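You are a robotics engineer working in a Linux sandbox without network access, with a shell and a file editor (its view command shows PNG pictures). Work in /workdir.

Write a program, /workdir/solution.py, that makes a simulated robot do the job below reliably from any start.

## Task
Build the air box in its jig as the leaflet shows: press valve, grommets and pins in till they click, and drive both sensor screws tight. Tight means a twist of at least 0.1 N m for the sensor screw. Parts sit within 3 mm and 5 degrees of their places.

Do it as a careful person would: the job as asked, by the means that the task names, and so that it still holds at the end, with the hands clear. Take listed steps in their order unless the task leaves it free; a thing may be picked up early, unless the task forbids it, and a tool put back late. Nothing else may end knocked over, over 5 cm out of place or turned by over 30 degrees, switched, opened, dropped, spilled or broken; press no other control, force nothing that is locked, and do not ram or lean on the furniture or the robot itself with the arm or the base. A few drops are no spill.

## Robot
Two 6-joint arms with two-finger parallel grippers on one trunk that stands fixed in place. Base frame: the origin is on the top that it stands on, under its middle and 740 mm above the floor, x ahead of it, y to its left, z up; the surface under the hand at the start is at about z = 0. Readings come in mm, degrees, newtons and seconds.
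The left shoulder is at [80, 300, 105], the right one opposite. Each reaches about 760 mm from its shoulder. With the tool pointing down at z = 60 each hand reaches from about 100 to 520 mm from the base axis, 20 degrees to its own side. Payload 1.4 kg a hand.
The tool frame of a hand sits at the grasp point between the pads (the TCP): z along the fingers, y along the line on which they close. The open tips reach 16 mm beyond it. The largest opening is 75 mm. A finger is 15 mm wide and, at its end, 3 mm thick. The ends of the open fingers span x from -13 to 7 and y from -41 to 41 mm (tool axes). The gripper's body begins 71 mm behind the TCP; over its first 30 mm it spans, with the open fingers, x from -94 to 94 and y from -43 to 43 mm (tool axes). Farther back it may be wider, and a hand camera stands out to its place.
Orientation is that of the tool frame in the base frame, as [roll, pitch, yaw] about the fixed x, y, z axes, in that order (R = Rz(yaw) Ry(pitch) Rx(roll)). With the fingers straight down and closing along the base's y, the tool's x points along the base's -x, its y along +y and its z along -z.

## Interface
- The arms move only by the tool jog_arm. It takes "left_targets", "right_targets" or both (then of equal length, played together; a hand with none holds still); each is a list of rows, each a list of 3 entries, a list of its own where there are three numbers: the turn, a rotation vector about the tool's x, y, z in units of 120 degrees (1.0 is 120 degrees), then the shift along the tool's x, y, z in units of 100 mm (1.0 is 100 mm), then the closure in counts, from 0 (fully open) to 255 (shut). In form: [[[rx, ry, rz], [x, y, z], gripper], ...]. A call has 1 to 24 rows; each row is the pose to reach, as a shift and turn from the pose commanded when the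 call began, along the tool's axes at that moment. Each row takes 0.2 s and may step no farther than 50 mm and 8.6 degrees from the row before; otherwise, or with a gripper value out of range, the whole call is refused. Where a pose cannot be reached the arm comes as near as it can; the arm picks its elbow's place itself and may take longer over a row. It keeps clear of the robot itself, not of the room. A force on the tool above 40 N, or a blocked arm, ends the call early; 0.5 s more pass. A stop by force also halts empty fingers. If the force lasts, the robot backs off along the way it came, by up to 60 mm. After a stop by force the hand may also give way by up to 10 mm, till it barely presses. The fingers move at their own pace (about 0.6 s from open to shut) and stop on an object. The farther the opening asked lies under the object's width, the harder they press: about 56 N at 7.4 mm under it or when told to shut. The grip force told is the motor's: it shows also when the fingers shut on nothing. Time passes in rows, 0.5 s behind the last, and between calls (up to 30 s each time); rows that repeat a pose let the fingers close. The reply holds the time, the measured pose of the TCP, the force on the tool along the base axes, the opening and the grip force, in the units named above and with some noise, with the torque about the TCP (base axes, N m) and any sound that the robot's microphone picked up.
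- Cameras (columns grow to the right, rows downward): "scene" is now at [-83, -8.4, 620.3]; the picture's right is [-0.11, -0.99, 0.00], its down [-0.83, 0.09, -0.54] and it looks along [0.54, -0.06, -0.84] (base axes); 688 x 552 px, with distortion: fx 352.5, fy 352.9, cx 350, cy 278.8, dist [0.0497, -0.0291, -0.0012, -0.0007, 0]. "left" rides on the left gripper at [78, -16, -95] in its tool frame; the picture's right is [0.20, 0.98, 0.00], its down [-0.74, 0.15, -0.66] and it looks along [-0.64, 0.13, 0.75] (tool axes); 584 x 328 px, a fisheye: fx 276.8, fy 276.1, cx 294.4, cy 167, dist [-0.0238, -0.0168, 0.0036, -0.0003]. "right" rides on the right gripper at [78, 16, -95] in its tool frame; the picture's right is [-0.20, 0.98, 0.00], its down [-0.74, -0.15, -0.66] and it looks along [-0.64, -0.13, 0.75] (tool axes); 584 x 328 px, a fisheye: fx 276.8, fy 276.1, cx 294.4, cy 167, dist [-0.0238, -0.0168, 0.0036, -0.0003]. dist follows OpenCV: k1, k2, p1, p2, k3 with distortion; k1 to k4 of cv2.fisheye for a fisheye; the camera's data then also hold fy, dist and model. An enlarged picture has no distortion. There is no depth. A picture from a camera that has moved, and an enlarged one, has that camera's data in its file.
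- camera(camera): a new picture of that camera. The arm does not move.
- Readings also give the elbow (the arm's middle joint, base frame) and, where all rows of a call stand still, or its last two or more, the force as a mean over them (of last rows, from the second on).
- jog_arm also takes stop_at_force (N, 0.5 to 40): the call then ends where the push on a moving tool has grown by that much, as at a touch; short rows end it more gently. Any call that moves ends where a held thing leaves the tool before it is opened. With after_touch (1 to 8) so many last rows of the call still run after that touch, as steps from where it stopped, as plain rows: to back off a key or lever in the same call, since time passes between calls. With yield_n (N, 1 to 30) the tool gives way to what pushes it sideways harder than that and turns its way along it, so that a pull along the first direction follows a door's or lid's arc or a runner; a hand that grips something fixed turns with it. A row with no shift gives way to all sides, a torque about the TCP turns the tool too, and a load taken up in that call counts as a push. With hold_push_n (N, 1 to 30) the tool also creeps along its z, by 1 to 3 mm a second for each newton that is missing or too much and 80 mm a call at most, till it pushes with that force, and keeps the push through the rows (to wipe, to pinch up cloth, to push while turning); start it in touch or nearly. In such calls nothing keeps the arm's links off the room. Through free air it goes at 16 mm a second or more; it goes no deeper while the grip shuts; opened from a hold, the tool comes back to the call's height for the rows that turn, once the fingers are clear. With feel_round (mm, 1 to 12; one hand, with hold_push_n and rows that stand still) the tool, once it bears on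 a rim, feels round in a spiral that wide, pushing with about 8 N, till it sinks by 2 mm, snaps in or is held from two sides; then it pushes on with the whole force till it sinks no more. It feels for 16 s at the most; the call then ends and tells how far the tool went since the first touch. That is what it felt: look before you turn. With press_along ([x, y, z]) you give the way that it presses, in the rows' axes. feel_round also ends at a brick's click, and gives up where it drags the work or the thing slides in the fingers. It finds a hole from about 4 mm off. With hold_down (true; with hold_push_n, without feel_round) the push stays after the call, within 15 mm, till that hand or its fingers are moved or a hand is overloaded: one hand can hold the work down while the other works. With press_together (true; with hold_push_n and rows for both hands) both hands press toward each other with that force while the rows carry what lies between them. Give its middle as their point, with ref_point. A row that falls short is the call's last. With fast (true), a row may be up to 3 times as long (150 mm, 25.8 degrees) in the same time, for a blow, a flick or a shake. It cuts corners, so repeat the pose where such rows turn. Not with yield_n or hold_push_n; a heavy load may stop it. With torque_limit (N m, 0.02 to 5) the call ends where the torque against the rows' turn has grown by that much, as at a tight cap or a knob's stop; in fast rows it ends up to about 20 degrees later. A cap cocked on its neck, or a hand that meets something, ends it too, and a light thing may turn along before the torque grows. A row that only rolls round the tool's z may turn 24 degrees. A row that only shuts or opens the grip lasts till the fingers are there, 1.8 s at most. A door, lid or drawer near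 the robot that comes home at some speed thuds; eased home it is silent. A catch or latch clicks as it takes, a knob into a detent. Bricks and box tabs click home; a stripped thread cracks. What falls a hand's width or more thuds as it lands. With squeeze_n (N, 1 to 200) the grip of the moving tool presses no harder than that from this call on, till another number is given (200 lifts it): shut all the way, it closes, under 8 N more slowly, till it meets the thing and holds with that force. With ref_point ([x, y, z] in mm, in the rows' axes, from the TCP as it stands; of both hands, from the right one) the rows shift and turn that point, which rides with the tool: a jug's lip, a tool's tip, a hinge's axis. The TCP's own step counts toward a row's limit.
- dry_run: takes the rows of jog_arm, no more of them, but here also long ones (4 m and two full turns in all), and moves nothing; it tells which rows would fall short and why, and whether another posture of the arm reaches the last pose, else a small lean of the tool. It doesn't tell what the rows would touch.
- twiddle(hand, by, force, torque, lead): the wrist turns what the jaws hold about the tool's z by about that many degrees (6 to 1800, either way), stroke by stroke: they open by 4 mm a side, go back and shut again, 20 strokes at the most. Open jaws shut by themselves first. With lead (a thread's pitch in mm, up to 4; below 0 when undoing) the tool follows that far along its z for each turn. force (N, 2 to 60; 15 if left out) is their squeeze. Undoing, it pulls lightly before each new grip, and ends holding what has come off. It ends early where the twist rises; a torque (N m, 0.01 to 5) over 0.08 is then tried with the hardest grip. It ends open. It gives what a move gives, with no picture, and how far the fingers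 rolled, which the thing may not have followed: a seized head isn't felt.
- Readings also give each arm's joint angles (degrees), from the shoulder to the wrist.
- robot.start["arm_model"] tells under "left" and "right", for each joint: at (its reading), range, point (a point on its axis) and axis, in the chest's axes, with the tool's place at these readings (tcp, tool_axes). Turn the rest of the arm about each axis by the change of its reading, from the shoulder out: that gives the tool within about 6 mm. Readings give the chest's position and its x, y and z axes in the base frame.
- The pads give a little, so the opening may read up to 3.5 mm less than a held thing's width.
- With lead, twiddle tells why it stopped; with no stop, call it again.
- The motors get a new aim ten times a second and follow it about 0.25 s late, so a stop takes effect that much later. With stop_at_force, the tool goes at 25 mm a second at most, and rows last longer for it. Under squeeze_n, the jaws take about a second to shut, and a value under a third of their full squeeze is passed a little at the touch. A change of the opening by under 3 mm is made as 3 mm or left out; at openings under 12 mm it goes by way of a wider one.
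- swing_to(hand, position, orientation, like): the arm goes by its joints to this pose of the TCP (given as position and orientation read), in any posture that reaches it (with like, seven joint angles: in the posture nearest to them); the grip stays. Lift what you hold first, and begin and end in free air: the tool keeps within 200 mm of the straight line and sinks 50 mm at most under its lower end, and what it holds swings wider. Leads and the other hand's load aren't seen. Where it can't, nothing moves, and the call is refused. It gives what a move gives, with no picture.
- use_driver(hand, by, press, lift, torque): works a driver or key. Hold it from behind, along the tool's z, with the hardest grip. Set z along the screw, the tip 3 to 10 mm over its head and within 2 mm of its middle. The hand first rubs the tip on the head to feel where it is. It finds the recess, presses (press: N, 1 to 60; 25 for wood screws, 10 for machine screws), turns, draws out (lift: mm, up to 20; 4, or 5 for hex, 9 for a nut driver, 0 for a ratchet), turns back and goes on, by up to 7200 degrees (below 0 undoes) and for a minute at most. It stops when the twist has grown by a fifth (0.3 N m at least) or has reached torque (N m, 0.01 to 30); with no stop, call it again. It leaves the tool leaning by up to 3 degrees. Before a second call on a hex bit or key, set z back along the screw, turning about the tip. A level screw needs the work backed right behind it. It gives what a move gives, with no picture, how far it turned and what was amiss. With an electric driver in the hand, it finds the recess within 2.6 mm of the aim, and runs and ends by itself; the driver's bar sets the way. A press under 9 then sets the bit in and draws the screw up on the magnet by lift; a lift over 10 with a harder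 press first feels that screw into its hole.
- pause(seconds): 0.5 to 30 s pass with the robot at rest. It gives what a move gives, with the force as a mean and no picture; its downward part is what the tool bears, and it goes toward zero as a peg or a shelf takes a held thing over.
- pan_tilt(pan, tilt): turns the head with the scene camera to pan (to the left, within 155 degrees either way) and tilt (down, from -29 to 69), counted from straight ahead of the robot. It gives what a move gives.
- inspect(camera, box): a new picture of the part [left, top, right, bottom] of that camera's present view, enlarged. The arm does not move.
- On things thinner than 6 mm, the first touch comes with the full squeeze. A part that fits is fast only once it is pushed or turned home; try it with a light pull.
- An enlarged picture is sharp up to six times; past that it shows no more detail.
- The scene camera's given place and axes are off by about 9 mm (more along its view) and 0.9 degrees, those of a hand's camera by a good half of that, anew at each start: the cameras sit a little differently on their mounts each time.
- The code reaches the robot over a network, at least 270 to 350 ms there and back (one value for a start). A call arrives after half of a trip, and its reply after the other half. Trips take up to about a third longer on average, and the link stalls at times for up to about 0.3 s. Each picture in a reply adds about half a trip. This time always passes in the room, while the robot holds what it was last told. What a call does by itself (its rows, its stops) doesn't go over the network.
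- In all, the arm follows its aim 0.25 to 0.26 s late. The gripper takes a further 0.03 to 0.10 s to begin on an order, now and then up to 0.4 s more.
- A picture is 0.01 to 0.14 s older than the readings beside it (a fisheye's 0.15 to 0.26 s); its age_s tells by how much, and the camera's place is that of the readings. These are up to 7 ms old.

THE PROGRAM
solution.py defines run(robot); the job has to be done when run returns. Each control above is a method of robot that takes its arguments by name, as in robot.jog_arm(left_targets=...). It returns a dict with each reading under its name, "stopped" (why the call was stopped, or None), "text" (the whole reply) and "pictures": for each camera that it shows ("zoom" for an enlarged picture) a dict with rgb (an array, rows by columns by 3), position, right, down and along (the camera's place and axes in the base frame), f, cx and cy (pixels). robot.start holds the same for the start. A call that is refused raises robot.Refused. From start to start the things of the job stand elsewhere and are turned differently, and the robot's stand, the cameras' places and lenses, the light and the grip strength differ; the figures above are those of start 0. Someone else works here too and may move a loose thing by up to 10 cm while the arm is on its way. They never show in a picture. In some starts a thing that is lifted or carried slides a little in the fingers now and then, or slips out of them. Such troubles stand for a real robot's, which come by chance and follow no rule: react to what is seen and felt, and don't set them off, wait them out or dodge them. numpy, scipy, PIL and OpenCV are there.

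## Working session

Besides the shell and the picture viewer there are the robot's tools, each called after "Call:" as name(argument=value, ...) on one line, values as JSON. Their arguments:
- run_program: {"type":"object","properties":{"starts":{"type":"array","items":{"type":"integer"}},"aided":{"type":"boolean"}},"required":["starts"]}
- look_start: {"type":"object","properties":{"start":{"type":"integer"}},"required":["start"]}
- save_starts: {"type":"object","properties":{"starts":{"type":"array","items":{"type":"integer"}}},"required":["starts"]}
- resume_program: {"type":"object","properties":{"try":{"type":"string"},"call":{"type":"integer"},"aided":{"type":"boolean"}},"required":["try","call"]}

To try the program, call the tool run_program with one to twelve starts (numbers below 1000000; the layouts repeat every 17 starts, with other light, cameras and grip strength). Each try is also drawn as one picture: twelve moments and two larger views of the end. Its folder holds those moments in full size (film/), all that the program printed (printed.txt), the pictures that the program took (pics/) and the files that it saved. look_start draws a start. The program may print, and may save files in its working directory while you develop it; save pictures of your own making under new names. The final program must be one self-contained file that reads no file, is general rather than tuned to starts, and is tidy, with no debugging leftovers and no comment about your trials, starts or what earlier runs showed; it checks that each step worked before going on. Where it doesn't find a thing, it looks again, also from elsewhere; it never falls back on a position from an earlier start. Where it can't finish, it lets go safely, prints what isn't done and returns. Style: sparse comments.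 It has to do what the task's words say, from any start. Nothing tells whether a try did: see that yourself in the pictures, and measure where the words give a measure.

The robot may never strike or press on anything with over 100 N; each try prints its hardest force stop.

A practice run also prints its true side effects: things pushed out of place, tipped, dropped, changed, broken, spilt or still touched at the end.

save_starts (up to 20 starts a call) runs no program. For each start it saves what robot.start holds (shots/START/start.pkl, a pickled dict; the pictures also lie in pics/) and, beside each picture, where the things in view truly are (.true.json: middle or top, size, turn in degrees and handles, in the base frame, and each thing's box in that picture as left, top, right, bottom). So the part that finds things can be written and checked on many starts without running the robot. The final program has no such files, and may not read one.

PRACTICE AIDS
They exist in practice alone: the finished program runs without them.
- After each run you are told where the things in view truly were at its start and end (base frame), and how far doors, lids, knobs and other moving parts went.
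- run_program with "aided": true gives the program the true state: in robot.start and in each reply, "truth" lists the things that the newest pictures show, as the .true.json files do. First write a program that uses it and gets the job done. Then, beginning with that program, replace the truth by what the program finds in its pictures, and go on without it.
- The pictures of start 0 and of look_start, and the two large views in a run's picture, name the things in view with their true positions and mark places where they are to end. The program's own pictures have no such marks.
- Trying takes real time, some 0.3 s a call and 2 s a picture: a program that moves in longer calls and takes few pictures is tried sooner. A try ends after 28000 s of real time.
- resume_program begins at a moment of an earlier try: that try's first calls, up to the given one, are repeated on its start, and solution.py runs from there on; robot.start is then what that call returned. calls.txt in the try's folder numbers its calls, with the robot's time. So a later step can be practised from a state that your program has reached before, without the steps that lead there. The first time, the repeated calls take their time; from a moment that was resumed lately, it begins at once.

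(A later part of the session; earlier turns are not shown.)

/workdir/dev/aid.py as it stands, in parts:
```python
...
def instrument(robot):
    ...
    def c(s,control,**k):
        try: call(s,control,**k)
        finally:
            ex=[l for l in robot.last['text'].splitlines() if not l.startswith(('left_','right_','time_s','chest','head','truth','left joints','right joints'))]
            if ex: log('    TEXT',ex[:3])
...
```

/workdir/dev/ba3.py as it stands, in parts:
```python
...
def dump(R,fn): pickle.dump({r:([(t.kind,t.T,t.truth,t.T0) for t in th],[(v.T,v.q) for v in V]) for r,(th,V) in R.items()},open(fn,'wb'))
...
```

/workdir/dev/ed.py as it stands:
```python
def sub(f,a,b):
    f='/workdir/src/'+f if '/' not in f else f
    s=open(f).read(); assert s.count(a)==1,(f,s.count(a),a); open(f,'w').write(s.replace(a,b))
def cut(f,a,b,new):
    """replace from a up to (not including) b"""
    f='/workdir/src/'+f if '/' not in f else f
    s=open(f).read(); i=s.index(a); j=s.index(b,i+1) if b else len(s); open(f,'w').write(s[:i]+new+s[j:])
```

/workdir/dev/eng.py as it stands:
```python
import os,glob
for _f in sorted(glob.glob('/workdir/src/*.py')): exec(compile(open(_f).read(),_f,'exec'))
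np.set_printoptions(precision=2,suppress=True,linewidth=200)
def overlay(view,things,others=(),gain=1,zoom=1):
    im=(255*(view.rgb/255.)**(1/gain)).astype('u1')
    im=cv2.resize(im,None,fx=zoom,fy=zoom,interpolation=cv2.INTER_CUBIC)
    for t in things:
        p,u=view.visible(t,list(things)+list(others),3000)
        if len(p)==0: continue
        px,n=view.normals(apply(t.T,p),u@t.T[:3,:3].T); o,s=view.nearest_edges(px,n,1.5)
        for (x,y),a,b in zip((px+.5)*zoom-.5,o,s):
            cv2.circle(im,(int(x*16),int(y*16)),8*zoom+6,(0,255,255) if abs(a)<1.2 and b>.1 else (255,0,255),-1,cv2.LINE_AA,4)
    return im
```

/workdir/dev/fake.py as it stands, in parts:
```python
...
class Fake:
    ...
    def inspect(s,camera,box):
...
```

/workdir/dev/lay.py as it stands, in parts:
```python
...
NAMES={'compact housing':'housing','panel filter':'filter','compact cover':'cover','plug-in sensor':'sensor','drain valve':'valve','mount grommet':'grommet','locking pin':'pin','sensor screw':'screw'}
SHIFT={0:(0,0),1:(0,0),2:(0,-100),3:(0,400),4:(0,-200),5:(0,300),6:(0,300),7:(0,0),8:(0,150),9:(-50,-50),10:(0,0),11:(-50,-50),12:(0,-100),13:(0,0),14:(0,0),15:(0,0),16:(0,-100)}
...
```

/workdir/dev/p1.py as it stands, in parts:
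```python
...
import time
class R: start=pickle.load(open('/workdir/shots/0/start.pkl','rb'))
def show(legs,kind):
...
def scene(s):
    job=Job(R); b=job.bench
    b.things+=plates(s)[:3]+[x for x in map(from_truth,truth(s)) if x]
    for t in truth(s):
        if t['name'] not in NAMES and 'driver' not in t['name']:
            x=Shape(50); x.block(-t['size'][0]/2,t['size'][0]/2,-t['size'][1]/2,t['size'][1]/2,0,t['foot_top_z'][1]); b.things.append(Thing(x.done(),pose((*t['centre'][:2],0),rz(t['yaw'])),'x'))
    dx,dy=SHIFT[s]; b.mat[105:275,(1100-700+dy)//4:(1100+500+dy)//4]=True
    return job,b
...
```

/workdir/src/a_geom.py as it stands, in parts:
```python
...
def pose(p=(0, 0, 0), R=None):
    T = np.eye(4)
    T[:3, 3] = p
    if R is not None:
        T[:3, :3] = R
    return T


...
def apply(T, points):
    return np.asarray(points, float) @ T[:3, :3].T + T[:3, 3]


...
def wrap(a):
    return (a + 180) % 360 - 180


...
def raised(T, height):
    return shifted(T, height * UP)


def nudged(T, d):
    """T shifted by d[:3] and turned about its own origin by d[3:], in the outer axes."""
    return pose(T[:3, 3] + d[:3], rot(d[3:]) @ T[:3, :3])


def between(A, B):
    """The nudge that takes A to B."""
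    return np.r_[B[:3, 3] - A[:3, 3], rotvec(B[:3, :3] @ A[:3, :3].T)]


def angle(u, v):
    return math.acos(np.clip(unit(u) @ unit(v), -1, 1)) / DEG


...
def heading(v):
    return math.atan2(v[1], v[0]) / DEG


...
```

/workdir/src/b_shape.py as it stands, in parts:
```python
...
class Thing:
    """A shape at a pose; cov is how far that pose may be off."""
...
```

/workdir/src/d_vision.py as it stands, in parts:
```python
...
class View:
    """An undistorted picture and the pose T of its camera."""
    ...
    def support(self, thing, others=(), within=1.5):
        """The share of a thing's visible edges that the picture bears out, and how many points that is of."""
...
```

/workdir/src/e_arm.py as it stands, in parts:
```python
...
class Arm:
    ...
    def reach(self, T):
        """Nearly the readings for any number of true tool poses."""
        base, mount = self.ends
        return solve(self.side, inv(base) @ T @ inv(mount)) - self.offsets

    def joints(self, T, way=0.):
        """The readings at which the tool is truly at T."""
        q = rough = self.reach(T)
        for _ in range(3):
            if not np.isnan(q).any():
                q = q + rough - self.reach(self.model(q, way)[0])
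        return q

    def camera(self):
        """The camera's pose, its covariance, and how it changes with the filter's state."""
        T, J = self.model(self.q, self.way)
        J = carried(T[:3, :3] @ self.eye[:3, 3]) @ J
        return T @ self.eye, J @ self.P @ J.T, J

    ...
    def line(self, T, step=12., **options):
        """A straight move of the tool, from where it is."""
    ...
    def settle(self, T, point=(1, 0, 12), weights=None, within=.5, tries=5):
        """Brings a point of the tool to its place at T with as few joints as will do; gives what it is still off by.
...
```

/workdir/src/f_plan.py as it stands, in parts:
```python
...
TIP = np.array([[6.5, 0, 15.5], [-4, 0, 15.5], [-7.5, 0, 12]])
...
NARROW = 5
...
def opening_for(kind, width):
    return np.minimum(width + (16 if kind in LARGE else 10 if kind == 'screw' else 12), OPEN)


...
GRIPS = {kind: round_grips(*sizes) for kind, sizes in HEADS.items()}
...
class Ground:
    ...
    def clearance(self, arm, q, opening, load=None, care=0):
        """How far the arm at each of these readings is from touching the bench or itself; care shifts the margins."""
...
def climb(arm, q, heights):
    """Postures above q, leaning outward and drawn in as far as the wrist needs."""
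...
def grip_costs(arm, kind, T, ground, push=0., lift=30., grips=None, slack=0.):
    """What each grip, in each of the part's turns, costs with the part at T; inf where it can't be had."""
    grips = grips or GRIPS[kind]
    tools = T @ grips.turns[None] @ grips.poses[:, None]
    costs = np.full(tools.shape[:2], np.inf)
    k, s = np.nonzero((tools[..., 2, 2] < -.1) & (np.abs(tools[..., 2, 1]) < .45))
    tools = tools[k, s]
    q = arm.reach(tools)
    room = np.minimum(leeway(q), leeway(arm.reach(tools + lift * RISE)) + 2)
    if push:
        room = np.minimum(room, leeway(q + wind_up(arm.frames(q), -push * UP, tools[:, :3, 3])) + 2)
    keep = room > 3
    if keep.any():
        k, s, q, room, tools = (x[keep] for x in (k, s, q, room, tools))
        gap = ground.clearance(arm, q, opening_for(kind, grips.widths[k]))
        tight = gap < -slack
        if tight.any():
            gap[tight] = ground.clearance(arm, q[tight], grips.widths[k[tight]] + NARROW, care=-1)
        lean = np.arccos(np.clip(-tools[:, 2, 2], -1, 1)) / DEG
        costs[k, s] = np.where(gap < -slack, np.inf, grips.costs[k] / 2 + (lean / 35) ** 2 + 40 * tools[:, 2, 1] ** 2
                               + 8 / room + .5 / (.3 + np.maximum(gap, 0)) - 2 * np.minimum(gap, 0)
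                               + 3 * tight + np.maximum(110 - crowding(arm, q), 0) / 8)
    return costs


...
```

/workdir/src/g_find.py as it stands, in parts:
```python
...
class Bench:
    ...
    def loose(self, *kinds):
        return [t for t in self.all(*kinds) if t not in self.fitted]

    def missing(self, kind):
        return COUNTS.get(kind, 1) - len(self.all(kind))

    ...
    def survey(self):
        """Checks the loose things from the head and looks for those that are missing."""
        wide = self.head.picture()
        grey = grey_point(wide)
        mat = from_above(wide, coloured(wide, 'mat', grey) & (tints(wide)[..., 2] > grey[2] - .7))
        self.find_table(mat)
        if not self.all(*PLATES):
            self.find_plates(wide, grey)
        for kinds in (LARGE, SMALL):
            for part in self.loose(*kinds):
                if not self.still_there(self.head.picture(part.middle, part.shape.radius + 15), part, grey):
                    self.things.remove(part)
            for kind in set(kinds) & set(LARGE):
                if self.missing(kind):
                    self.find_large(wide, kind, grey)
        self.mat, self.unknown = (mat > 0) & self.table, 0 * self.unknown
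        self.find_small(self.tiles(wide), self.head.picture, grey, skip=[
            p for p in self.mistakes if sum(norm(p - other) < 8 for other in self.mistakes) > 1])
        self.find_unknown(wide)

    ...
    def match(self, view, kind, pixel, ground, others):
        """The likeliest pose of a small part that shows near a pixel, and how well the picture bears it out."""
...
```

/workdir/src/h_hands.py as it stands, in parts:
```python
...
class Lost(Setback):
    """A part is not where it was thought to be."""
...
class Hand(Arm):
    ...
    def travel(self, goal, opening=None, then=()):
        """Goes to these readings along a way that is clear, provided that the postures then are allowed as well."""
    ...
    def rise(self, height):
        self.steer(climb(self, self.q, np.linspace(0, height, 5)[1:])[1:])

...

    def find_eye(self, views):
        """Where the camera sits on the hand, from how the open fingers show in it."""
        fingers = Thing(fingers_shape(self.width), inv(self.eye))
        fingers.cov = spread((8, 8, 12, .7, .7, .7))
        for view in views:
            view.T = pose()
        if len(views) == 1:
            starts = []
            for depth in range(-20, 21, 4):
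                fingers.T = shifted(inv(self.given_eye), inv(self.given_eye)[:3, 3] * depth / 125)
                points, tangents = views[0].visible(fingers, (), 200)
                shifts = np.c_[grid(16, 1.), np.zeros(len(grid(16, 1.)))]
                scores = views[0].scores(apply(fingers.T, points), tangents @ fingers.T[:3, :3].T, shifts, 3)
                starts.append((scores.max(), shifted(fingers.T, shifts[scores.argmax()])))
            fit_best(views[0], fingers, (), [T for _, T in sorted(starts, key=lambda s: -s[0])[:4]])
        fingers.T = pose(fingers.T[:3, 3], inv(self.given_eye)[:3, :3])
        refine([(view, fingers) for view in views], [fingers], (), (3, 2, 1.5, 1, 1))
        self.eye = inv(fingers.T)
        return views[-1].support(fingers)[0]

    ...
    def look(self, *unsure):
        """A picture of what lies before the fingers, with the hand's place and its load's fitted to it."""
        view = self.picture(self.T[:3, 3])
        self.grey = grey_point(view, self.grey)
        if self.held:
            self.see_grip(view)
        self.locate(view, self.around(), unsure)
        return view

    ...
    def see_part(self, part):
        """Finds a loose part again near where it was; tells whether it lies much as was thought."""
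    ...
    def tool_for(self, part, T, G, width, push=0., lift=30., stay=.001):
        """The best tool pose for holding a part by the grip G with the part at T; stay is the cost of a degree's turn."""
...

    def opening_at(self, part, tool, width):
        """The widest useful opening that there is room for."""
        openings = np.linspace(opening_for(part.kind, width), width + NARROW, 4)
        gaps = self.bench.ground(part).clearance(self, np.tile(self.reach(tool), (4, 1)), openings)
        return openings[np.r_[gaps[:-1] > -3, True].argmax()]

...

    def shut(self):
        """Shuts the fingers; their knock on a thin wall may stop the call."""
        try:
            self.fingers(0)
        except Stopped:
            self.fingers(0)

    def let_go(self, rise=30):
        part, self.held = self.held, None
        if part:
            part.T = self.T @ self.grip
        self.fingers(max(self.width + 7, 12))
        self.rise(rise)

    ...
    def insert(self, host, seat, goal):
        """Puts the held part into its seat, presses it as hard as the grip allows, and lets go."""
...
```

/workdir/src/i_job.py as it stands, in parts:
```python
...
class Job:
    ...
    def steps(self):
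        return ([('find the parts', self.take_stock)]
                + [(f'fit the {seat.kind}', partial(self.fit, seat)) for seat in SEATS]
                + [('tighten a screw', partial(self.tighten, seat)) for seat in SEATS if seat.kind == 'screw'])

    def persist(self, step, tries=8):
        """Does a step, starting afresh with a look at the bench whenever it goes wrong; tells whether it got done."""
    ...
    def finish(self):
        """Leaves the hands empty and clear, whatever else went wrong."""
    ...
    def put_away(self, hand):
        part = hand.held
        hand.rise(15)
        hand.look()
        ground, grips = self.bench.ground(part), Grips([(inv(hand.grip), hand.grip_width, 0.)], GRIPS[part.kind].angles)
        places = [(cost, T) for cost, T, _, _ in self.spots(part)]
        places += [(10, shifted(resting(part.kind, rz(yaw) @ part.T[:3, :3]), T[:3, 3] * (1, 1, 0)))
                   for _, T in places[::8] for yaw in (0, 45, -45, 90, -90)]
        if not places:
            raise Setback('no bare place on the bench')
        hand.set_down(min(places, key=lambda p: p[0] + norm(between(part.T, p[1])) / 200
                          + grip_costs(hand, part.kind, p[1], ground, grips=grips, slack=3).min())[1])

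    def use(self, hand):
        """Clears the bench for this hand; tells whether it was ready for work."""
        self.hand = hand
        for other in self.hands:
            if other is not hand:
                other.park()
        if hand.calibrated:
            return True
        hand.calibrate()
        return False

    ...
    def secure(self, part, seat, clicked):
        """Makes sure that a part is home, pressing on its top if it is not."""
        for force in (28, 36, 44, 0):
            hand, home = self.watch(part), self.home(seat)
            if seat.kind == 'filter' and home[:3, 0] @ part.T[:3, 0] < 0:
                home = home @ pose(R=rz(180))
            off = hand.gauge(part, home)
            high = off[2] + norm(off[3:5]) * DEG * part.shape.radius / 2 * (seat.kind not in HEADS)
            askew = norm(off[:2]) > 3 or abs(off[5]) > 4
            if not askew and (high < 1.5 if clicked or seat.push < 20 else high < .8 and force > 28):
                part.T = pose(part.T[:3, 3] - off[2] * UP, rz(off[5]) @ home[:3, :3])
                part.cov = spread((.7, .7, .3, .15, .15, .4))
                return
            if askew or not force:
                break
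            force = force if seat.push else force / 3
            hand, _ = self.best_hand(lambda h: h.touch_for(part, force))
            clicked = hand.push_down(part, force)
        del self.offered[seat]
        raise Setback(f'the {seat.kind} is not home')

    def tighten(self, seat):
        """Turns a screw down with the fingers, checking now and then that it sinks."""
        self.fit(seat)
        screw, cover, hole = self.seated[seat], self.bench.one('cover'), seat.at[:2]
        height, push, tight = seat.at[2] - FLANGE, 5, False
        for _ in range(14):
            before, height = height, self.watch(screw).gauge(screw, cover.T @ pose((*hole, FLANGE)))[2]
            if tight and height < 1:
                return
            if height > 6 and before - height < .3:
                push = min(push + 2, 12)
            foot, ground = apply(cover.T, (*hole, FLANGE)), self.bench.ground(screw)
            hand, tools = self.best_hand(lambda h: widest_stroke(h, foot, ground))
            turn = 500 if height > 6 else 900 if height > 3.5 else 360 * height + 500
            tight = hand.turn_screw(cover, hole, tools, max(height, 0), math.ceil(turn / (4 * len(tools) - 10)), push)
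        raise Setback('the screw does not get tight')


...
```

```bash
cd /workdir/dev; cat > e.py <<'E'
from ed import *
cut('f_plan.py','        gap = ground.clearance(arm, q, opening_for(kind, grips.widths[k]))','        lean = np.arccos',
'''        gap, tight = ground.clearance(arm, q, opening_for(kind, grips.widths[k])), np.zeros(len(q))
        for spare in (NARROW, 1):
            short = gap < -slack
            if short.any():
                gap[short] = ground.clearance(arm, q[short], grips.widths[k[short]] + spare, care=-1)
                tight += short * (1 + (spare < NARROW))
''')
cut('h_hands.py','    def opening_at(self','    def shut(self)',
'''    def way_in(self, part, tool, width):
        """The tool's pose, shifted aside if need be, and the opening that keep the fingers farthest from a part."""
        spares = opening_for(part.kind, width) - width - np.array([0, 3.5, 7])
        gaps, tools, openings = map(np.array, zip(*[
            (gap, tool @ pose((0, side * (spare / 2 - gap), 0)), width + spare)
            for spare in spares for gap in np.linspace(spare / 2, .4, 6) for side in (1, -1)]))
        ground, q = self.bench.ground(part), self.reach(tools)
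        k = np.argmax(gaps - sum(9 * ~(ground.clearance(self, q, openings, care=care) > -3) for care in (0, -1)))
        return tools[k], openings[k]

    def pick(self, part, k):
        """Takes a part up by its k-th grip, unless it turns out to lie otherwise than planned."""
        G, width = GRIPS[part.kind].poses[k], GRIPS[part.kind].widths[k]
        tool = self.tool_for(part, part.T, G, width)
        above = max(30, apply(part.T, part.shape.corners)[:, 2].max() + 12 - apply(tool, TIP)[:, 2].min())
        self.travel(climb(self, self.joints(tool), [above])[1], opening_for(part.kind, width), [self.joints(tool)])
        if not self.see_part(part):
            return False
        tool, opening = self.way_in(part, self.tool_for(part, part.T, G, width, stay=.1), width)
        self.line(raised(tool, above - 16), opening=opening)
        self.settle(raised(tool, above - 16), weights=np.diag([1, 1, .3, .3, .3, .3]), within=1, tries=2)
        self.line(tool, 7)
        self.settle(tool, weights=np.diag([1, 1, 1, .3, .3, .3]), within=1, tries=2)
        off = between(inv(G), inv(self.T) @ tool @ inv(G)) * (1, 0, 1, 0, 1, 0)
        self.shut()
        if not width - 4 < self.width < width + 3:
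            self.let_go()
            raise Lost(part)
        self.held, self.grip_width = part, width
        self.grip = self.taken = nudged(inv(G), off)
        self.rise(28)
        self.look()
        return True

''')
E
python e.py; (python p1.py 0 1 2 3 4 5 6 7 8 > /tmp/a.txt &  python p1.py 9 10 11 12 13 14 15 16 > /tmp/b.txt; wait); cat /tmp/a.txt /tmp/b.txt
```

```text
0 23s mvval | mvpin | gro 18 l140@[396,356] l60 | pin 23 r90@[149,29] l60 | pin 25 l90@[147,29] r60 | scr 16 r65@[148,23] l60
1 24s mvsen | mvpin | mvscr | mvscr | pin 18 r130@[148,30] l45 | pin 23 l95@[147,29] r60 | scr 15 r75@[148,23] l60
2 20s mvsen | mvpin | mvscr | pin 17 r95@[82,-640] r55 | scr 34 r80
3 13s mvval | mvpin | mvpin | pin 20 l50 TILT | pin 11 l55
4 34s mvgro | mvscr | mvscr | cov 17 r38@[144,164] r15 | pin 21 r115@[55,-591] r45 | pin 13 l80 | pin 26 l55@[98,-76] r55 | scr 13 r35
5 22s mvval | mvgro | mvpin | mvscr | pin 18 l100@[102,636] l55 | scr 15 l80@[83,629] l40
6 14s mvpin | mvscr | pin 24 r90@[372,-278] r60 | pin 13 l70
7 22s mvsen | mvpin | mvpin | mvscr | mvscr | pin 17 l50 | sen 13 r0@[110,-613] r23 | scr 15 r75@[148,23] l60
8 25s mvsen | mvgro | mvgro | mvscr | mvscr | pin 27 l55 | pin 22 l90@[408,302] l55 | pin 17 l85@[160,-110] r60 | scr 16 r65@[160,-107] l45
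9 29s mvsen | mvval | mvpin | mvpin | mvscr | mvscr | pin 20 l105@[287,377] l55 | pin 22 r90@[121,117] l65 | scr 17 r50@[85,108] l50
10 16s mvsen | mvval | mvgro | pin 25 l95@[263,429] l55 | pin 25 l90@[162,52] r60
11 22s mvval | mvpin | mvpin | mvscr | cov 14 r15@[404,-396] r8 | pin 31 l90@[356,314] l70 | scr 18 r75@[85,108] l50
12 28s mvval | mvpin | mvscr | pin 14 l70 | pin 16 r95@[169,-19] l65 | pin 12 r70 | pin 19 l95@[157,71] r60 | scr 15 r80@[171,-17] l50
13 29s mvgro | mvpin | mvpin | mvscr | val 28 l140@[412,294] l50@[380,384] l10 | pin 13 r50 | pin 17 l80 | scr 15 r75@[148,23] l60
14 25s mvval | mvgro | mvpin | mvscr | cov 17 r15@[136,-524] r8 | pin 16 l110@[265,427] l60 | pin 19 l70@[347,393] l55 | scr 15 r75@[148,31] l60
15 23s mvsen | mvgro | mvpin | mvscr | cov 14 r15@[328,-596] r15 | pin 16 r100@[148,26] r45 | pin 13 r50 | pin 21 l70@[86,92] r55 | scr 15 r75@[148,23] l60 | scr 12 r60
16 30s mvsen | mvpin | mvpin | val 32 l140@[380,330] l50@[204,8] r5 | pin 20 r105@[209,-23] l50 | pin 20 l115@[384,330] l55 | pin 12 r70 | pin 17 r95@[82,-640] r55 | scr 21 r75@[171,-17] l50 | scr 28 l105@[168,-25] r35
```

```bash
cd /workdir; ls runs/031_start53/pics | head; tail -5 runs/031_start53/calls.txt | cut -c1-150; ls runs/025_start53/pics | sed -n '1,12p'; grep -n inspect runs/025_start53/calls.txt | head -5 | cut -c1-150; cat runs/025_start53/printed.txt | head; sed -n 1,20p src/a_geom.py; sed -n '/^def stand_shape/,$p' src/c_models.py
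```

```text
396_zoom.json
396_zoom.png
402_zoom.json
402_zoom.png
410_scene.json
410_scene.png
412_scene.json
412_scene.png
416_zoom.json
416_zoom.png
482 982.4 s jog_arm
483 982.8 s inspect
484 984.3 s jog_arm
485 984.6 s inspect
486 986.5 s jog_arm
329_zoom.json
329_zoom.png
333_zoom.json
333_zoom.png
341_zoom.json
341_zoom.png
349_zoom.json
349_zoom.png
357_zoom.json
357_zoom.png
365_zoom.json
365_zoom.png
3:3 10.7 s inspect
8:8 20.9 s inspect
12:12 29.9 s inspect
16:16 40.7 s inspect
20:20 50.0 s inspect
"""Builds the compact air box in its jig with two arms. Lengths are in mm, angles in degrees."""
import itertools
import math
import re
from collections import namedtuple
from contextlib import suppress
from functools import partial

import cv2
import numpy as np
from scipy.spatial import ConvexHull
from scipy.spatial.transform import Rotation

# ---------------------------------------------------------------- geometry

DEG = math.pi / 180
UP = np.array([0., 0., 1.])
norm = np.linalg.norm


def stand_shape():
    s = plate(100, 55, 18, 7, 3, STAND_HOLES)
    s.lathe((60, 0, 0), [(11, 18), (11, 60)])
    s.block(38, 82, -22, 22, 60, 118, 12)  # the screwdriver's handle
    return s


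def housing_shape():
    s = Shape(2)
    for x, y, z, r in ((98, 67.6, 69.5, 10), (98, 67.6, 51, 10), (95, 64, 69.5, 9), (95, 64, 55.5, 9),
                       (86, 56, 55.5, 6), (86, 56, 4.4, 6), (89.5, 61, 0, 10)):
        s.loop(outline(-x, x, -y, y, z, r))
    for xi, yi, x, y, low, high in ((95, 64, 98, 67.6, 51, 69.5), (86, 56, 89.5, 61, 0, 55.5), (86, 56, 95, 64, 51, 55.5)):
        for a in (-1, 1):
            s.block(*sorted((a * xi, a * x)), 3 - y, y - 3, low, high)
            s.block(3 - x, x - 3, *sorted((a * yi, a * y)), low, high)
    s.block(-86, 86, -56, 56, 0, 4.4)
    for x, y in EARS:
        s.lathe((x, y, 0), [(17, 43), (17, 55)])
        s.ring((x, y, 55), 10)
        s.block(*sorted((.72 * x, .9 * x)), y - 10, y + 10, 43, 54)
    for lug in LUGS:
        s.lathe((*lug, 0), [(11, 58), (11, 70)])
        s.ring((*lug, 70), 4.9)
    s.lathe((*BOSS, 0), [(12, 4.4), (12, 12)])
    s.ring((*BOSS, 12), 7.3)
    s.lathe((0, 0, 29), [(19, 61), (19, 94)], rx(-90))
    s.ring((0, 94, 29), 15.7, rx(-90))
    return s


def filter_shape():
    s = Shape(2)
    s.box(-93, 93, -63, 63, 32, 38, 8.5)
    s.box(-83.5, 83.5, -52.5, 52.5, 0, 32)
    s.box(-25, 25, -6, 6, 38, 57)
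    for a in (-1, 1):
        s.loop(outline(-77.4, 77.4, 5 * a, 50 * a, 38))
    return s


def cover_shape():
    s = Shape(2)
    s.box(-98, 98, -68, 68, 7, 11, 12.5)
    s.block(-93, 93, -63, 63, 0, 7, 8)
    s.solid(outline(-93, 93, -63, 63, 11, 8, 1), outline(-74, 74, -44, 44, 39, 8, 1))
    s.loop(outline(-93, 93, -63, 63, 11, 8))
    for lug in LUGS:
        s.lathe((*lug, 0), [(11, 7), (11, 13)])
        s.ring((*lug, 13), 5.1)
    s.box(-63, 5, -18, 18, 39, 65)
    s.block(5, 28, -18, 18, 39, 56)
    s.loop(outline(SOCKET[0] - 7.5, SOCKET[0] + 7.5, -7.2, 7.2, 65))
    for hole in SCREW_HOLES:
        s.ring((*hole, 65), 2.9)
    s.lathe((54, 0, 0), [(22, 39), (22, 79)])
    s.ring((54, 0, 79), 17.6)
    return s


def sensor_shape():
    s = Shape(.8)
    s.box(-29, 35, -11, 11, 0, 3.4)
    for x, y in SCREW_HOLES:
        s.ring((x - SOCKET[0], y, 3.4), 3.6)
    shoulder, top = outline(-11.6, 11.6, -11, 11, 21.7, 2, 1), outline(-9.6, 9.6, -9, 9, 23.7, .1, 1)
    s.prism(shoulder - [0, 0, 17.3], shoulder)
    s.solid(shoulder, top)
    s.loop(top[::2])
    s.box(-6.1, 6.1, -23.5, -11, 9, 20.6)
    s.box(-6.9, 6.9, -6, 6, -23.7, 0)
    return s


def turned(profile, rings=None, bore=0):
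    s = Shape(.8)
    s.lathe((0, 0, 0), profile, rings=rings)
    if bore:
        s.ring((0, 0, profile[-1][1]), bore)
    return s


def pole_shape():
    s = Shape(20)
    s.lathe((0, 0, 0), [(55, 0), (55, 16), (44, 16), (44, 60), (26, 60), (26, 160)])
    return s


def base_shape():
    s = Shape(2)
    for radius, low, high in ((40, 0, 60), (52, 60, 140)):
        s.block(-radius, radius, -radius, radius, low, high, .58 * radius)
    for a in (-1, 1):
        s.edge((35.5 * a, -90, 2), (35.5 * a, -35, 2))
        for y in (-90, -50):
            s.ring((20 * a, y, 2), 2.7)
    s.edge((-25, -100, 2), (25, -100, 2))
    return s


SHAPES = {name: shape.done() for name, shape in dict(
    jig=jig_shape(), rack=plate(115, 55, 18, 7, 3, RACK_HOLES), stand=stand_shape(), pole=pole_shape(), base=base_shape(),
    housing=housing_shape(), filter=filter_shape(), cover=cover_shape(), sensor=sensor_shape(),
    valve=turned([(5.8, -7.2), (7, -6), (7, 0), (11, 0), (11, 9.6), (9.5, 11)], (0, 2, 3, 4, 5)),
    grommet=turned([(8.6, -11), (10, -9.6), (10, 0), (14.5, 0), (14.5, 10), (9, 10), (9, 11.5)], (0, 3, 4, 6), 3.1),
    pin=turned([(2.6, -16), (4, -14.6), (4, 0), (8, 0), (8, 11.8), (6.8, 13)], (0, 2, 3, 5)),
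    screw=turned([(1.9, -14), (2.9, -13), (2.9, 0), (5.4, 0), (5.4, 3), (4.3, 4.1)], (0, 2, 3, 5))).items()}

# ---------------------------------------------------------------- the hand

# Sections of a finger as (z, back, front, thickness), from its tip up.
FINGER = np.array([[15.5, -4, 6.5, 2.8], [12, -7.5, 6.6, 3.3], [-12.3, -29, 7, 7.3], [-39, -55, 10, 16],
                   [-60, -94, 12, 25]])


def fingers_shape(width):
    s = Shape(1)
    for side in (-1, 1):
        def place(points):
            return (np.array(points, float) + [0, width / 2, 0]) * [1, side, 1]

        sections = [place(outline(back, front, 0, thick, z)) for z, back, front, thick in FINGER]
        for low, high in zip(sections, sections[1:]):
            s.solid(low, high)
        for ends in (((6.6, 2.9, 14), (6.7, 7.25, -12.3)), ((6.5, .8, 15), (6.5, 2.2, 15)),
                     ((5.5, 0, 14.7), (-3.5, 0, 14.2)), ((-6.8, 0, 12.1), (-16.8, 0, 1.5))):
            s.edge(*place(ends))
    s.block(-94, 14, -75, 75, -95, -60)
    return s.done()
```

```bash
cd /workdir/dev; cat > h.py <<'E'
"""dev harness: logging, overlays, checkpoints"""
from lay import *
import os,time,gzip,traceback,resource
T0=time.time(); R_=[None]
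def fm(x):
    if isinstance(x,np.ndarray): return '['+' '.join(f'{v:.1f}' for v in x.ravel())+']'
    if isinstance(x,(float,np.floating)): return f'{x:.2f}'
    return str(x)
def log(*a):
    with open('log.txt','a') as f: print(f'{R_[0].n if R_[0] else 0:4d}',*map(fm,a),file=f)
def things_of(r):
    t=r.get('truth',[]); return t.get('things',[]) if isinstance(t,dict) else t
class Rec:
    def __init__(s,robot): s.robot=robot; s.start=robot.start; s.Refused=robot.Refused; s.n=0; s.last=robot.start; s.truth=[]; s.t=0; R_[0]=s
    def __getattr__(s,n):
        def f(**k):
            s.n+=1
            r=getattr(s.robot,n)(**k); s.last=r; s.t=r.get('time_s',s.t)
            if n in('inspect','camera'): s.truth=things_of(r)
            return r
        return f
def tr(part,T=None):
    """truth minus belief"""
    T=part.T if T is None else T; m=apply(T,part.shape.middle)
    c=[t for t in R_[0].truth if NAMES.get(t['name'])==part.kind]
    if not c: return ''
    t=min(c,key=lambda t:norm(np.array(t['centre'])-m))
    tilt=angle(T[:3,2],UP)
    yaw='' if part.kind in HEADS else f" dyaw {wrap(t['yaw']-heading(T[:3,0])):.0f}"
    return f"TRUE-est {fm(np.array(t['centre'])-m)} tilt {t['tilt']}/{tilt:.0f}{yaw}"
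def snap(hand,view,tag):
    os.makedirs('ov',exist_ok=True); o=hand.around()
    cv2.imwrite(f'ov/{view.n:04d}_{tag}.jpg',overlay(view,[t for t in hand.bench.things if t.kind in SHAPES and t.kind not in('pole','base')]+o[-1:],o,1.4)[...,::-1],[1,85])
def around(cls,name,before=None,after=None):
    f=getattr(cls,name)
    def g(self,*a,**k):
        x=before(self,*a,**k) if before else None
        try: r=f(self,*a,**k)
        except Exception as e:
            if after: after(self,e,x,*a,**k)
            raise
        if after: after(self,r,x,*a,**k)
        return r
    setattr(cls,name,g)
def instrument(robot):
    ok=lambda r: not isinstance(r,Exception)
    around(Hand,'locate',lambda s,v,*a: v.T,lambda s,r,T,v,o,*a: ok(r) and log('      locate',s.name[0],between(T,v.T),*[f'{x.kind[:3]}{v.support(x,o)[0]:.2f}' for x in r]))
    def pic(s,v,x,*a):
        if not ok(v): return
        v.n=robot.n; s._v=v; os.makedirs('st',exist_ok=True)
        d={k:getattr(s,k) for k in ('name','x','P','q','way','eye','given_eye','grip','taken','grip_width','width','grey')}
        B=s.bench
        pickle.dump(dict(arm=d,held=B.things.index(s.held) if s.held else None,things=[(t.kind,t.T,t.cov,t in B.fitted) for t in B.things],truth=robot.truth,pic=dict(f=v.f,cx=v.c[0]+.5,cy=v.c[1]+.5)),open(f'st/{v.n:04d}.pkl','wb'))
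    around(Arm,'picture',None,pic)
    around(Hand,'look',None,lambda s,r,x,*a: ok(r) and not a and snap(s,r,s.name[0]+'_look'))
    def seen(s,r,T,p):
        log('    see',p.kind,r if not ok(r) or not r else '',between(T,p.T),'sup',s._v.support(p,s.around())[0],tr(p)); snap(s,s._v,s.name[0]+'_see')
    around(Hand,'see_part',lambda s,p:p.T,seen)
    def gauged(s,r,x,p,home):
        log('    gauge',p.kind,r,'sup',s._v.support(p,s.around())[0],tr(p)); snap(s,s._v,s.name[0]+'_gauge')
    around(Hand,'gauge',None,gauged)
    around(Hand,'see_grip',lambda s,v:s.grip,lambda s,r,G,v: log('    grip',between(G,s.grip),'sup',r,'w',s.width,tr(s.held,s.T@s.grip) if s.held else ''))
    around(Arm,'settle',None,lambda s,r,x,*a,**k: log('      settle',r))
    around(Hand,'find_eye',None,lambda s,r,x,v: log('      eye',r,between(s.given_eye,s.eye)))
    around(Hand,'calibrate',lambda s: log('  calibrate',s.name))
    around(Hand,'sweep',lambda s,p: log('  sweep',s.name,len(p),[k for k in SMALL if s.bench.missing(k)]))
    around(Hand,'pick',lambda s,p,k: log('  pick',s.name,p.kind,'k',k,'at',p.middle,'tilt',round(angle(p.T[:3,2],UP))),lambda s,r,x,p,k: r is not True and log('  pick ->',r,'w',s.width))
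    around(Hand,'way_in',None,lambda s,r,x,p,tool,w: ok(r) and log('    way_in lean',round(angle(tool[:3,2],-UP)),'aside',norm(r[0][:3,3]-tool[:3,3]),'spare',r[1]-w))
    around(Hand,'shut',None,lambda s,r,x: log('    shut',s.width))
    around(Hand,'set_down',lambda s,T: log('  set_down',T[:3,3],'tilt',round(angle(T[:3,2],UP))))
    around(Hand,'insert',lambda s,h,seat,g: log('  insert',seat.kind,'tilt',round(angle(g[:3,2],UP))))
    around(Hand,'enter',None,lambda s,r,x,tool,d: log('    enter',r,between(tool,s.T),s.sounds))
    around(Hand,'press',None,lambda s,r,x,tool,p,most: log('    press',most,r,between(tool,s.T),s.sounds))
    around(Hand,'push_down',lambda s,p,f: log('  push_down',s.name,p.kind,f))
    around(Hand,'turn_screw',lambda s,c,h,t,height,n,push: log('  turn_screw',s.name,'h',height,'strokes',n,'window',4*len(t),'push',push),lambda s,r,*a: log('  turn_screw ->',r))
    around(Hand,'stroke',None,lambda s,r,*a: log('      stroke w',s.width,'M',s.twist))
    around(Job,'plan',lambda *a: time.process_time(),lambda s,r,t,p,g: log('      plan',p.kind,p.middle,f'{time.process_time()-t:.1f}s',*([r[0]]+[f"{a.name[0]}{angle(GRIPS[p.kind].poses[k][:3,2],-UP):.0f}" for a,k,T in r[1]] if r and ok(r) else [r])))
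    def surveyed(s,r,x):
        log('  survey',r or '',*[f'MISSING {k}' for k in (*PLATES,*LARGE,*SMALL) if s.missing(k)])
        full=robot.truth
        for t in s.loose(*LARGE,*SMALL):
            robot.truth=s._truth; d=tr(t)
            c=[u for u in s._truth if NAMES.get(u['name'])==t.kind]
            if not c or min(norm(np.array(u['centre'])-t.middle) for u in c)>3: log('    found',t.kind,t.middle,d)
    around(Bench,'survey',None,surveyed)
    around(Bench,'find_table',lambda s,m: setattr(s,'_truth',robot.truth))
    def called(s,r,x,*a,**k):
        ex=[l for l in robot.last['text'].splitlines() if not l.startswith(('left_','right_','time_s','chest','head','truth','left joints','right joints'))]
        if ex or not ok(r): log('    TEXT',str(ex[:3])[:200],r or '')
    around(Arm,'call',None,called)
    around(Job,'recover',lambda s: log('  recover'))
    import builtins; p=builtins.print
    def pr(*a,**k):
        if 'file' not in k:
            log('!!',*a)
            if sys.exc_info()[1]: log('   at',*[f.name for f in traceback.extract_tb(sys.exc_info()[2]) if f.name!='g'])
        p(*a,**k)
    builtins.print=pr

def restore(run,n):
    import glob as G
    run=G.glob(f'/workdir/runs/{run:03d}_*')[0]
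    d=pickle.load(open(f'{run}/st/{n:04d}.pkl','rb'))
    class R: start=pickle.load(open('/workdir/shots/0/start.pkl','rb'))
    job=Job(R); b=job.bench; b.things=[]
    for k,T,c,f in d['things']:
        t=Thing(SHAPES[k],T,k); t.cov=c; b.things.append(t)
        if f: b.fitted.append(t)
    h=job.hands[d['arm']['name']=='right']; h.__dict__.update(d['arm']); h.held=b.things[d['held']] if d['held'] is not None else None
    p=d['pic']; p['rgb']=cv2.imread(f'{run}/pics/{n:03d}_zoom.png')[...,::-1].copy()
    def picture(*a):
        v=View(p,None); v.T,v.cov,_=h.camera(); h._v=v; return v
    h.picture=picture; R_[0]=R; R.truth=d['truth']; R.n=n; h.job=job
    return h,picture()

class _P(pickle.Pickler):
    def persistent_id(s,o):
        if isinstance(o,Rec): return 'robot'
        if isinstance(o,Shape):
            for k,v in SHAPES.items():
                if v is o: return k
        if isinstance(o,View): return 'none'
def checkpoint(robot,job,i):
    os.makedirs('cp',exist_ok=True)
    for t in job.bench.things: t.relief=None
    with gzip.open(f'cp/{i}.pkl','wb',1) as f: _P(f).dump((job,robot.n))
def load(robot,path):
    class U(pickle.Unpickler):
        def persistent_load(s,k): return robot if k=='robot' else None if k=='none' else SHAPES[k]
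    return U(gzip.open(path)).load()
def verdict(robot):
    T=things_of(robot.inspect(camera='scene',box=[0,0,688,552]))
    s=int(os.getcwd().split('start')[-1].split('_')[0]); dx,dy=SHIFT[s%17]
    for t in T:
        if t['name'] in NAMES: log('END',NAMES[t['name']],np.array(t['centre'])-(335+dx,-100+dy,0),t['yaw'],t['tilt'],t['foot_top_z'])
def main(robot,cp=None,last=99,skip=()):
    robot=Rec(robot); first=0
    if cp: job,robot.n=load(robot,cp); first=int(os.path.basename(cp)[:-4])
    else: job=Job(robot)
    instrument(robot)
    try:
        for i,(name,step) in list(enumerate(job.steps()))[first:last+1]:
            if i in skip: continue
            checkpoint(robot,job,i)
            log('STEP',i,name,f'robot {robot.t:.0f}s real {time.time()-T0:.0f}s cpu {time.process_time():.0f}s mem {resource.getrusage(0).ru_maxrss//1024}')
            if not job.persist(step,TRIES[0]): log('GAVE UP',name); break
        else: checkpoint(robot,job,i+1); log('STEP',i+1,'end',f'robot {robot.t:.0f}s real {time.time()-T0:.0f}s cpu {time.process_time():.0f}s')
        if last==99: job.finish(); verdict(robot)
    except Exception: log('CRASH',traceback.format_exc()[-1500:])
TRIES=[4]
E
cat > ../mk.sh <<'E'
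#!/bin/bash
# mk.sh [RUN STEP [LAST]] : writes the dev solution.py; prints the call to resume at
cd /workdir
if [ -n "$1" ] && [ "$1" != - ]; then d=$(ls -d runs/$(printf %03d $((10#$1)))_*); cp="'/workdir/$d/cp/$2.pkl'"; echo $d; grep "STEP $2 " $d/log.txt; else cp=None; fi
cat > solution.py <<F
import os, sys
os.environ['OPENBLAS_NUM_THREADS'] = os.environ['OMP_NUM_THREADS'] = '1'
sys.path.insert(0, '/workdir/dev')
import h
def run(robot):
    h.main(robot, $cp, ${3:-99})
F
E
cat > ../lg.sh <<'E'
#!/bin/bash
# lg.sh RUN [depth 0..3] [from call] [to call]
d=$(ls -d /workdir/runs/$(printf %03d $((10#$1)))_*)
awk -v D=${2:-1} -v a=${3:-0} -v b=${4:-99999} '{n=substr($0,1,4)+0; if (substr($0,1,4)!~/^ *[0-9]+$/) {if(last>=a&&last<=b)print; next}; last=n; r=substr($0,6); match(r,/^ */); if (RLENGTH<=2*D && n>=a && n<=b) print}' $d/log.txt | cut -c1-190
E
chmod +x ../mk.sh ../lg.sh; cd ..; ./mk.sh - 0 7; cd dev; python -c "import h"
```

```text
(no output)
```

Call:
run_program(starts=[102,105,106,109], aided=true)

```text
start 102: the program ran to its end; ended at 862 s after 470 calls; force stops 0; side effects: ab drain is still touched; picture: runs/032_start102/film.png
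truly, at the start (base frame, mm): compact housing middle [482.0, 195.0, 35.0], turned -90.0 degrees; panel filter middle [528.0, -109.0, 29.0], turned -89.0 degrees; compact cover middle [487.0, -422.0, 39.0], turned -98.0 degrees; plug-in sensor middle [190.0, -193.0, 24.0], turned -86.0 degrees; drain valve middle [319.0, -26.0, 21.0], turned -154.0 degrees; mount grommet middle [475.0, -13.0, 11.0], turned 75.0 degrees; mount grommet middle [89.0, 7.0, 11.0], turned -38.0 degrees; mount grommet middle [109.0, 159.0, 11.0], turned 82.0 degrees; locking pin middle [279.0, 29.0, 20.0], turned 41.0 degrees; locking pin middle [230.0, 165.0, 8.0], turned 93.0 degrees; locking pin middle [329.0, 382.0, 8.0], turned 110.0 degrees; locking pin middle [370.0, 110.0, 8.0], turned 27.0 degrees; sensor screw middle [460.0, -265.0, 4.0], turned 12.0 degrees; stubby screwdriver middle [296.0, -455.0, 66.0], turned -87.0 degrees; notebook middle [700.0, 400.0, 7.0], turned -81.0 degrees; leaflet middle [742.0, -65.0, 133.0], turned -93.0 degrees
truly, at the end (base frame, mm): compact housing middle [337.0, -99.0, 47.0], turned -90.0 degrees; panel filter middle [528.0, -109.0, 29.0], turned -89.0 degrees; compact cover middle [487.0, -422.0, 39.0], turned -98.0 degrees; plug-in sensor middle [190.0, -193.0, 24.0], turned -86.0 degrees; mount grommet middle [475.0, -13.0, 11.0], turned 75.0 degrees; mount grommet middle [89.0, 7.0, 11.0], turned -38.0 degrees; mount grommet middle [109.0, 159.0, 11.0], turned 82.0 degrees; locking pin middle [230.0, 165.0, 8.0], turned 93.0 degrees; locking pin middle [329.0, 382.0, 8.0], turned 110.0 degrees; locking pin middle [370.0, 110.0, 8.0], turned 27.0 degrees; leaflet middle [742.0, -65.0, 133.0], turned -93.0 degrees
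Setback: the valve does not go in
Setback: the valve is not where it was
Setback: the valve does not go in
Setback: no room for the hand at the valve

start 105: the program ran to its end; ended at 351 s after 252 calls; force stops 0; side effects: none; picture: runs/032_start105/film.png
truly, at the start (base frame, mm): compact housing middle [458.0, 609.0, 35.0], turned 89.0 degrees; panel filter middle [517.0, 338.0, 29.0], turned -2.0 degrees; compact cover middle [454.0, -1.0, 39.0], turned -94.0 degrees; plug-in sensor middle [179.0, 213.0, 24.0], turned 157.0 degrees; drain valve middle [381.0, 277.0, 21.0], turned -65.0 degrees; mount grommet middle [252.0, 752.0, 11.0], turned 124.0 degrees; mount grommet middle [189.0, 635.0, 11.0], turned 139.0 degrees; mount grommet middle [120.0, 442.0, 11.0], turned 22.0 degrees; locking pin middle [183.0, 724.0, 8.0], turned -14.0 degrees; locking pin middle [193.0, 687.0, 8.0], turned 35.0 degrees; locking pin middle [213.0, 334.0, 8.0], turned -169.0 degrees; locking pin middle [295.0, 321.0, 20.0], turned -145.0 degrees; sensor screw middle [168.0, 50.0, 4.0], turned -116.0 degrees; sensor screw middle [204.0, 162.0, 4.0], turned 132.0 degrees; stubby screwdriver middle [296.0, -55.0, 66.0], turned -87.0 degrees; leaflet middle [737.0, 324.0, 133.0], turned -93.0 degrees
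truly, at the end (base frame, mm): compact housing middle [458.0, 609.0, 35.0], turned 89.0 degrees; panel filter middle [517.0, 338.0, 29.0], turned -2.0 degrees; compact cover middle [454.0, -1.0, 39.0], turned -94.0 degrees; plug-in sensor middle [179.0, 213.0, 24.0], turned 157.0 degrees; drain valve middle [381.0, 277.0, 21.0], turned -65.0 degrees; mount grommet middle [252.0, 752.0, 11.0], turned 124.0 degrees; mount grommet middle [189.0, 635.0, 11.0], turned 139.0 degrees; mount grommet middle [120.0, 442.0, 11.0], turned 22.0 degrees; locking pin middle [183.0, 724.0, 8.0], turned -14.0 degrees; locking pin middle [193.0, 687.0, 8.0], turned 35.0 degrees; locking pin middle [213.0, 334.0, 8.0], turned -169.0 degrees; locking pin middle [295.0, 321.0, 20.0], turned -145.0 degrees; sensor screw middle [168.0, 50.0, 4.0], turned -116.0 degrees; sensor screw middle [204.0, 162.0, 4.0], turned 132.0 degrees
Setback: the right hand does not find itself in its pictures
Setback: the right hand does not find itself in its pictures
Setback: the right hand does not find itself in its pictures
Setback: the right hand does not find itself in its pictures

start 106: the program ran to its end; ended at 2547 s after 1555 calls; force stops 0; side effects: none; picture: runs/032_start106/film.png
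truly, at the start (base frame, mm): compact housing middle [482.0, -5.0, 35.0], turned -90.0 degrees; panel filter middle [521.0, -332.0, 29.0], turned 114.0 degrees; compact cover middle [526.0, -672.0, 39.0], turned 87.0 degrees; plug-in sensor middle [189.0, -457.0, 24.0], turned 150.0 degrees; drain valve middle [361.0, -138.0, 9.0], turned 144.0 degrees; mount grommet middle [323.0, -297.0, 23.0], turned 156.0 degrees; mount grommet middle [374.0, -37.0, 13.0], turned -148.0 degrees; mount grommet middle [105.0, -1.0, 11.0], turned 124.0 degrees; locking pin middle [369.0, -89.0, 8.0], turned -47.0 degrees; locking pin middle [224.0, -86.0, 8.0], turned 56.0 degrees; locking pin middle [212.0, -145.0, 8.0], turned -23.0 degrees; locking pin middle [268.0, 132.0, 8.0], turned -146.0 degrees; sensor screw middle [323.0, -415.0, 16.0], turned -72.0 degrees; sensor screw middle [200.0, -395.0, 4.0], turned 164.0 degrees; notebook middle [700.0, 200.0, 7.0], turned -81.0 degrees; leaflet middle [739.0, -237.0, 133.0], turned -92.0 degrees
truly, at the end (base frame, mm): compact housing middle [337.0, -301.0, 47.0], turned -90.0 degrees; panel filter middle [335.0, -301.0, 66.0], turned 90.0 degrees; compact cover middle [526.0, -672.0, 39.0], turned 87.0 degrees; plug-in sensor middle [189.0, -457.0, 24.0], turned 150.0 degrees; mount grommet middle [336.0, -177.0, 67.0], turned -100.0 degrees; mount grommet middle [296.0, -424.0, 67.0], turned -116.0 degrees; mount grommet middle [372.0, -425.0, 67.0], turned -13.0 degrees; locking pin middle [369.0, -89.0, 8.0], turned -47.0 degrees; locking pin middle [224.0, -86.0, 8.0], turned 56.0 degrees; locking pin middle [212.0, -145.0, 8.0], turned -23.0 degrees; locking pin middle [268.0, 132.0, 8.0], turned -146.0 degrees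; sensor screw middle [200.0, -395.0, 4.0], turned 164.0 degrees; stubby screwdriver middle [296.0, -655.0, 66.0], turned -87.0 degrees; leaflet middle [739.0, -237.0, 133.0], turned -92.0 degrees
Setback: the screw is not where it was
Setback: the valve does not go in
Setback: the valve does not go in
Setback: the valve does not go in
Setback: the grommet is not home
Setback: the filter is not home
Setback: the filter is not home
Setback: the filter is not home
Setback: the filter is not home

start 109: the program ran to its end; ended at 1326 s after 799 calls; force stops 0; side effects: ab drain is still touched; picture: runs/032_start109/film.png
truly, at the start (base frame, mm): compact housing middle [452.0, 248.0, 35.0], turned 94.0 degrees; panel filter middle [518.0, -160.0, 29.0], turned -89.0 degrees; compact cover middle [505.0, -455.0, 39.0], turned -91.0 degrees; plug-in sensor middle [133.0, -25.0, 11.0], turned 81.0 degrees; drain valve middle [577.0, 119.0, 9.0], turned -88.0 degrees; mount grommet middle [150.0, 75.0, 11.0], turned 132.0 degrees; mount grommet middle [156.0, 219.0, 11.0], turned 159.0 degrees; mount grommet middle [185.0, -10.0, 11.0], turned -174.0 degrees; locking pin middle [298.0, -42.0, 20.0], turned -52.0 degrees; locking pin middle [225.0, 132.0, 8.0], turned -90.0 degrees; locking pin middle [319.0, -114.0, 20.0], turned 167.0 degrees; locking pin middle [517.0, 19.0, 8.0], turned 87.0 degrees; sensor screw middle [304.0, -151.0, 16.0], turned -30.0 degrees; sensor screw middle [174.0, -195.0, 4.0], turned -154.0 degrees; stubby screwdriver middle [296.0, -455.0, 66.0], turned -87.0 degrees; notebook middle [700.0, 400.0, 7.0], turned -81.0 degrees
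truly, at the end (base frame, mm): compact housing middle [337.0, -99.0, 47.0], turned -90.0 degrees; panel filter middle [518.0, -160.0, 29.0], turned -89.0 degrees; compact cover middle [505.0, -455.0, 39.0], turned -91.0 degrees; plug-in sensor middle [261.0, -594.0, 24.0], turned 45.0 degrees; drain valve middle [321.0, -59.0, 37.0], turned -59.0 degrees; mount grommet middle [150.0, 75.0, 11.0], turned 132.0 degrees; mount grommet middle [156.0, 219.0, 11.0], turned 159.0 degrees; mount grommet middle [185.0, -10.0, 11.0], turned -174.0 degrees; locking pin middle [134.0, -579.0, 8.0], turned 90.0 degrees; locking pin middle [225.0, 132.0, 8.0], turned -90.0 degrees; locking pin middle [159.0, -520.0, 8.0], turned -180.0 degrees; locking pin middle [517.0, 19.0, 8.0], turned 87.0 degrees; sensor screw middle [118.0, -540.0, 4.0], turned -97.0 degrees; sensor screw middle [174.0, -195.0, 4.0], turned -154.0 degrees; stubby screwdriver middle [296.0, -455.0, 66.0], turned -87.0 degrees; leaflet middle [750.0, -118.0, 133.0], turned -90.0 degrees
Setback: the screw is not where it was
Setback: the screw is not where it was
Setback: no room for the hand at the valve
Setback: the valve does not go in
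Setback: the valve does not go in
Setback: the valve does not go in
```

```bash
cd /workdir; ls -d runs/03*
ls runs/032_start102; head -c 600 runs/032_start102/log.txt
```

```text
runs/030_start53
runs/031_start53
runs/032_start102
runs/032_start105
runs/032_start106
runs/032_start109
calls.txt
cp
film
film.png
log.txt
ov
pics
printed.txt
solution.py
st
   0 STEP 0 find the parts robot 0s real 0s cpu 0s mem 109
   0   recover
  56   survey 
  56   calibrate right
  60       eye 0.85 [2.0 1.3 -2.3 0.1 0.0 -0.1]
  60       locate r [321.9 -538.1 221.5 73.0 110.4 46.8] cov0.75
  64       eye 0.78 [2.0 1.3 -2.5 0.1 0.0 -0.1]
  64       locate r [142.3 33.7 283.9 102.5 103.8 88.8] jig0.92 rac0.91 hou0.79 fil0.78
  68       eye 0.92 [1.9 1.2 -2.6 0.1 0.1 -0.1]
  68       locate r [274.4 -305.5 286.2 153.8 -23.1 15.3] jig0.94 sta1.00 cov0.74
  72       eye 1.00 [1.8 1.1 -2.7 0.0 0.2 -0.1]
  72       locate r [312.5 -553.1 303.7 57.3 146.7 7.7] sta0.
```

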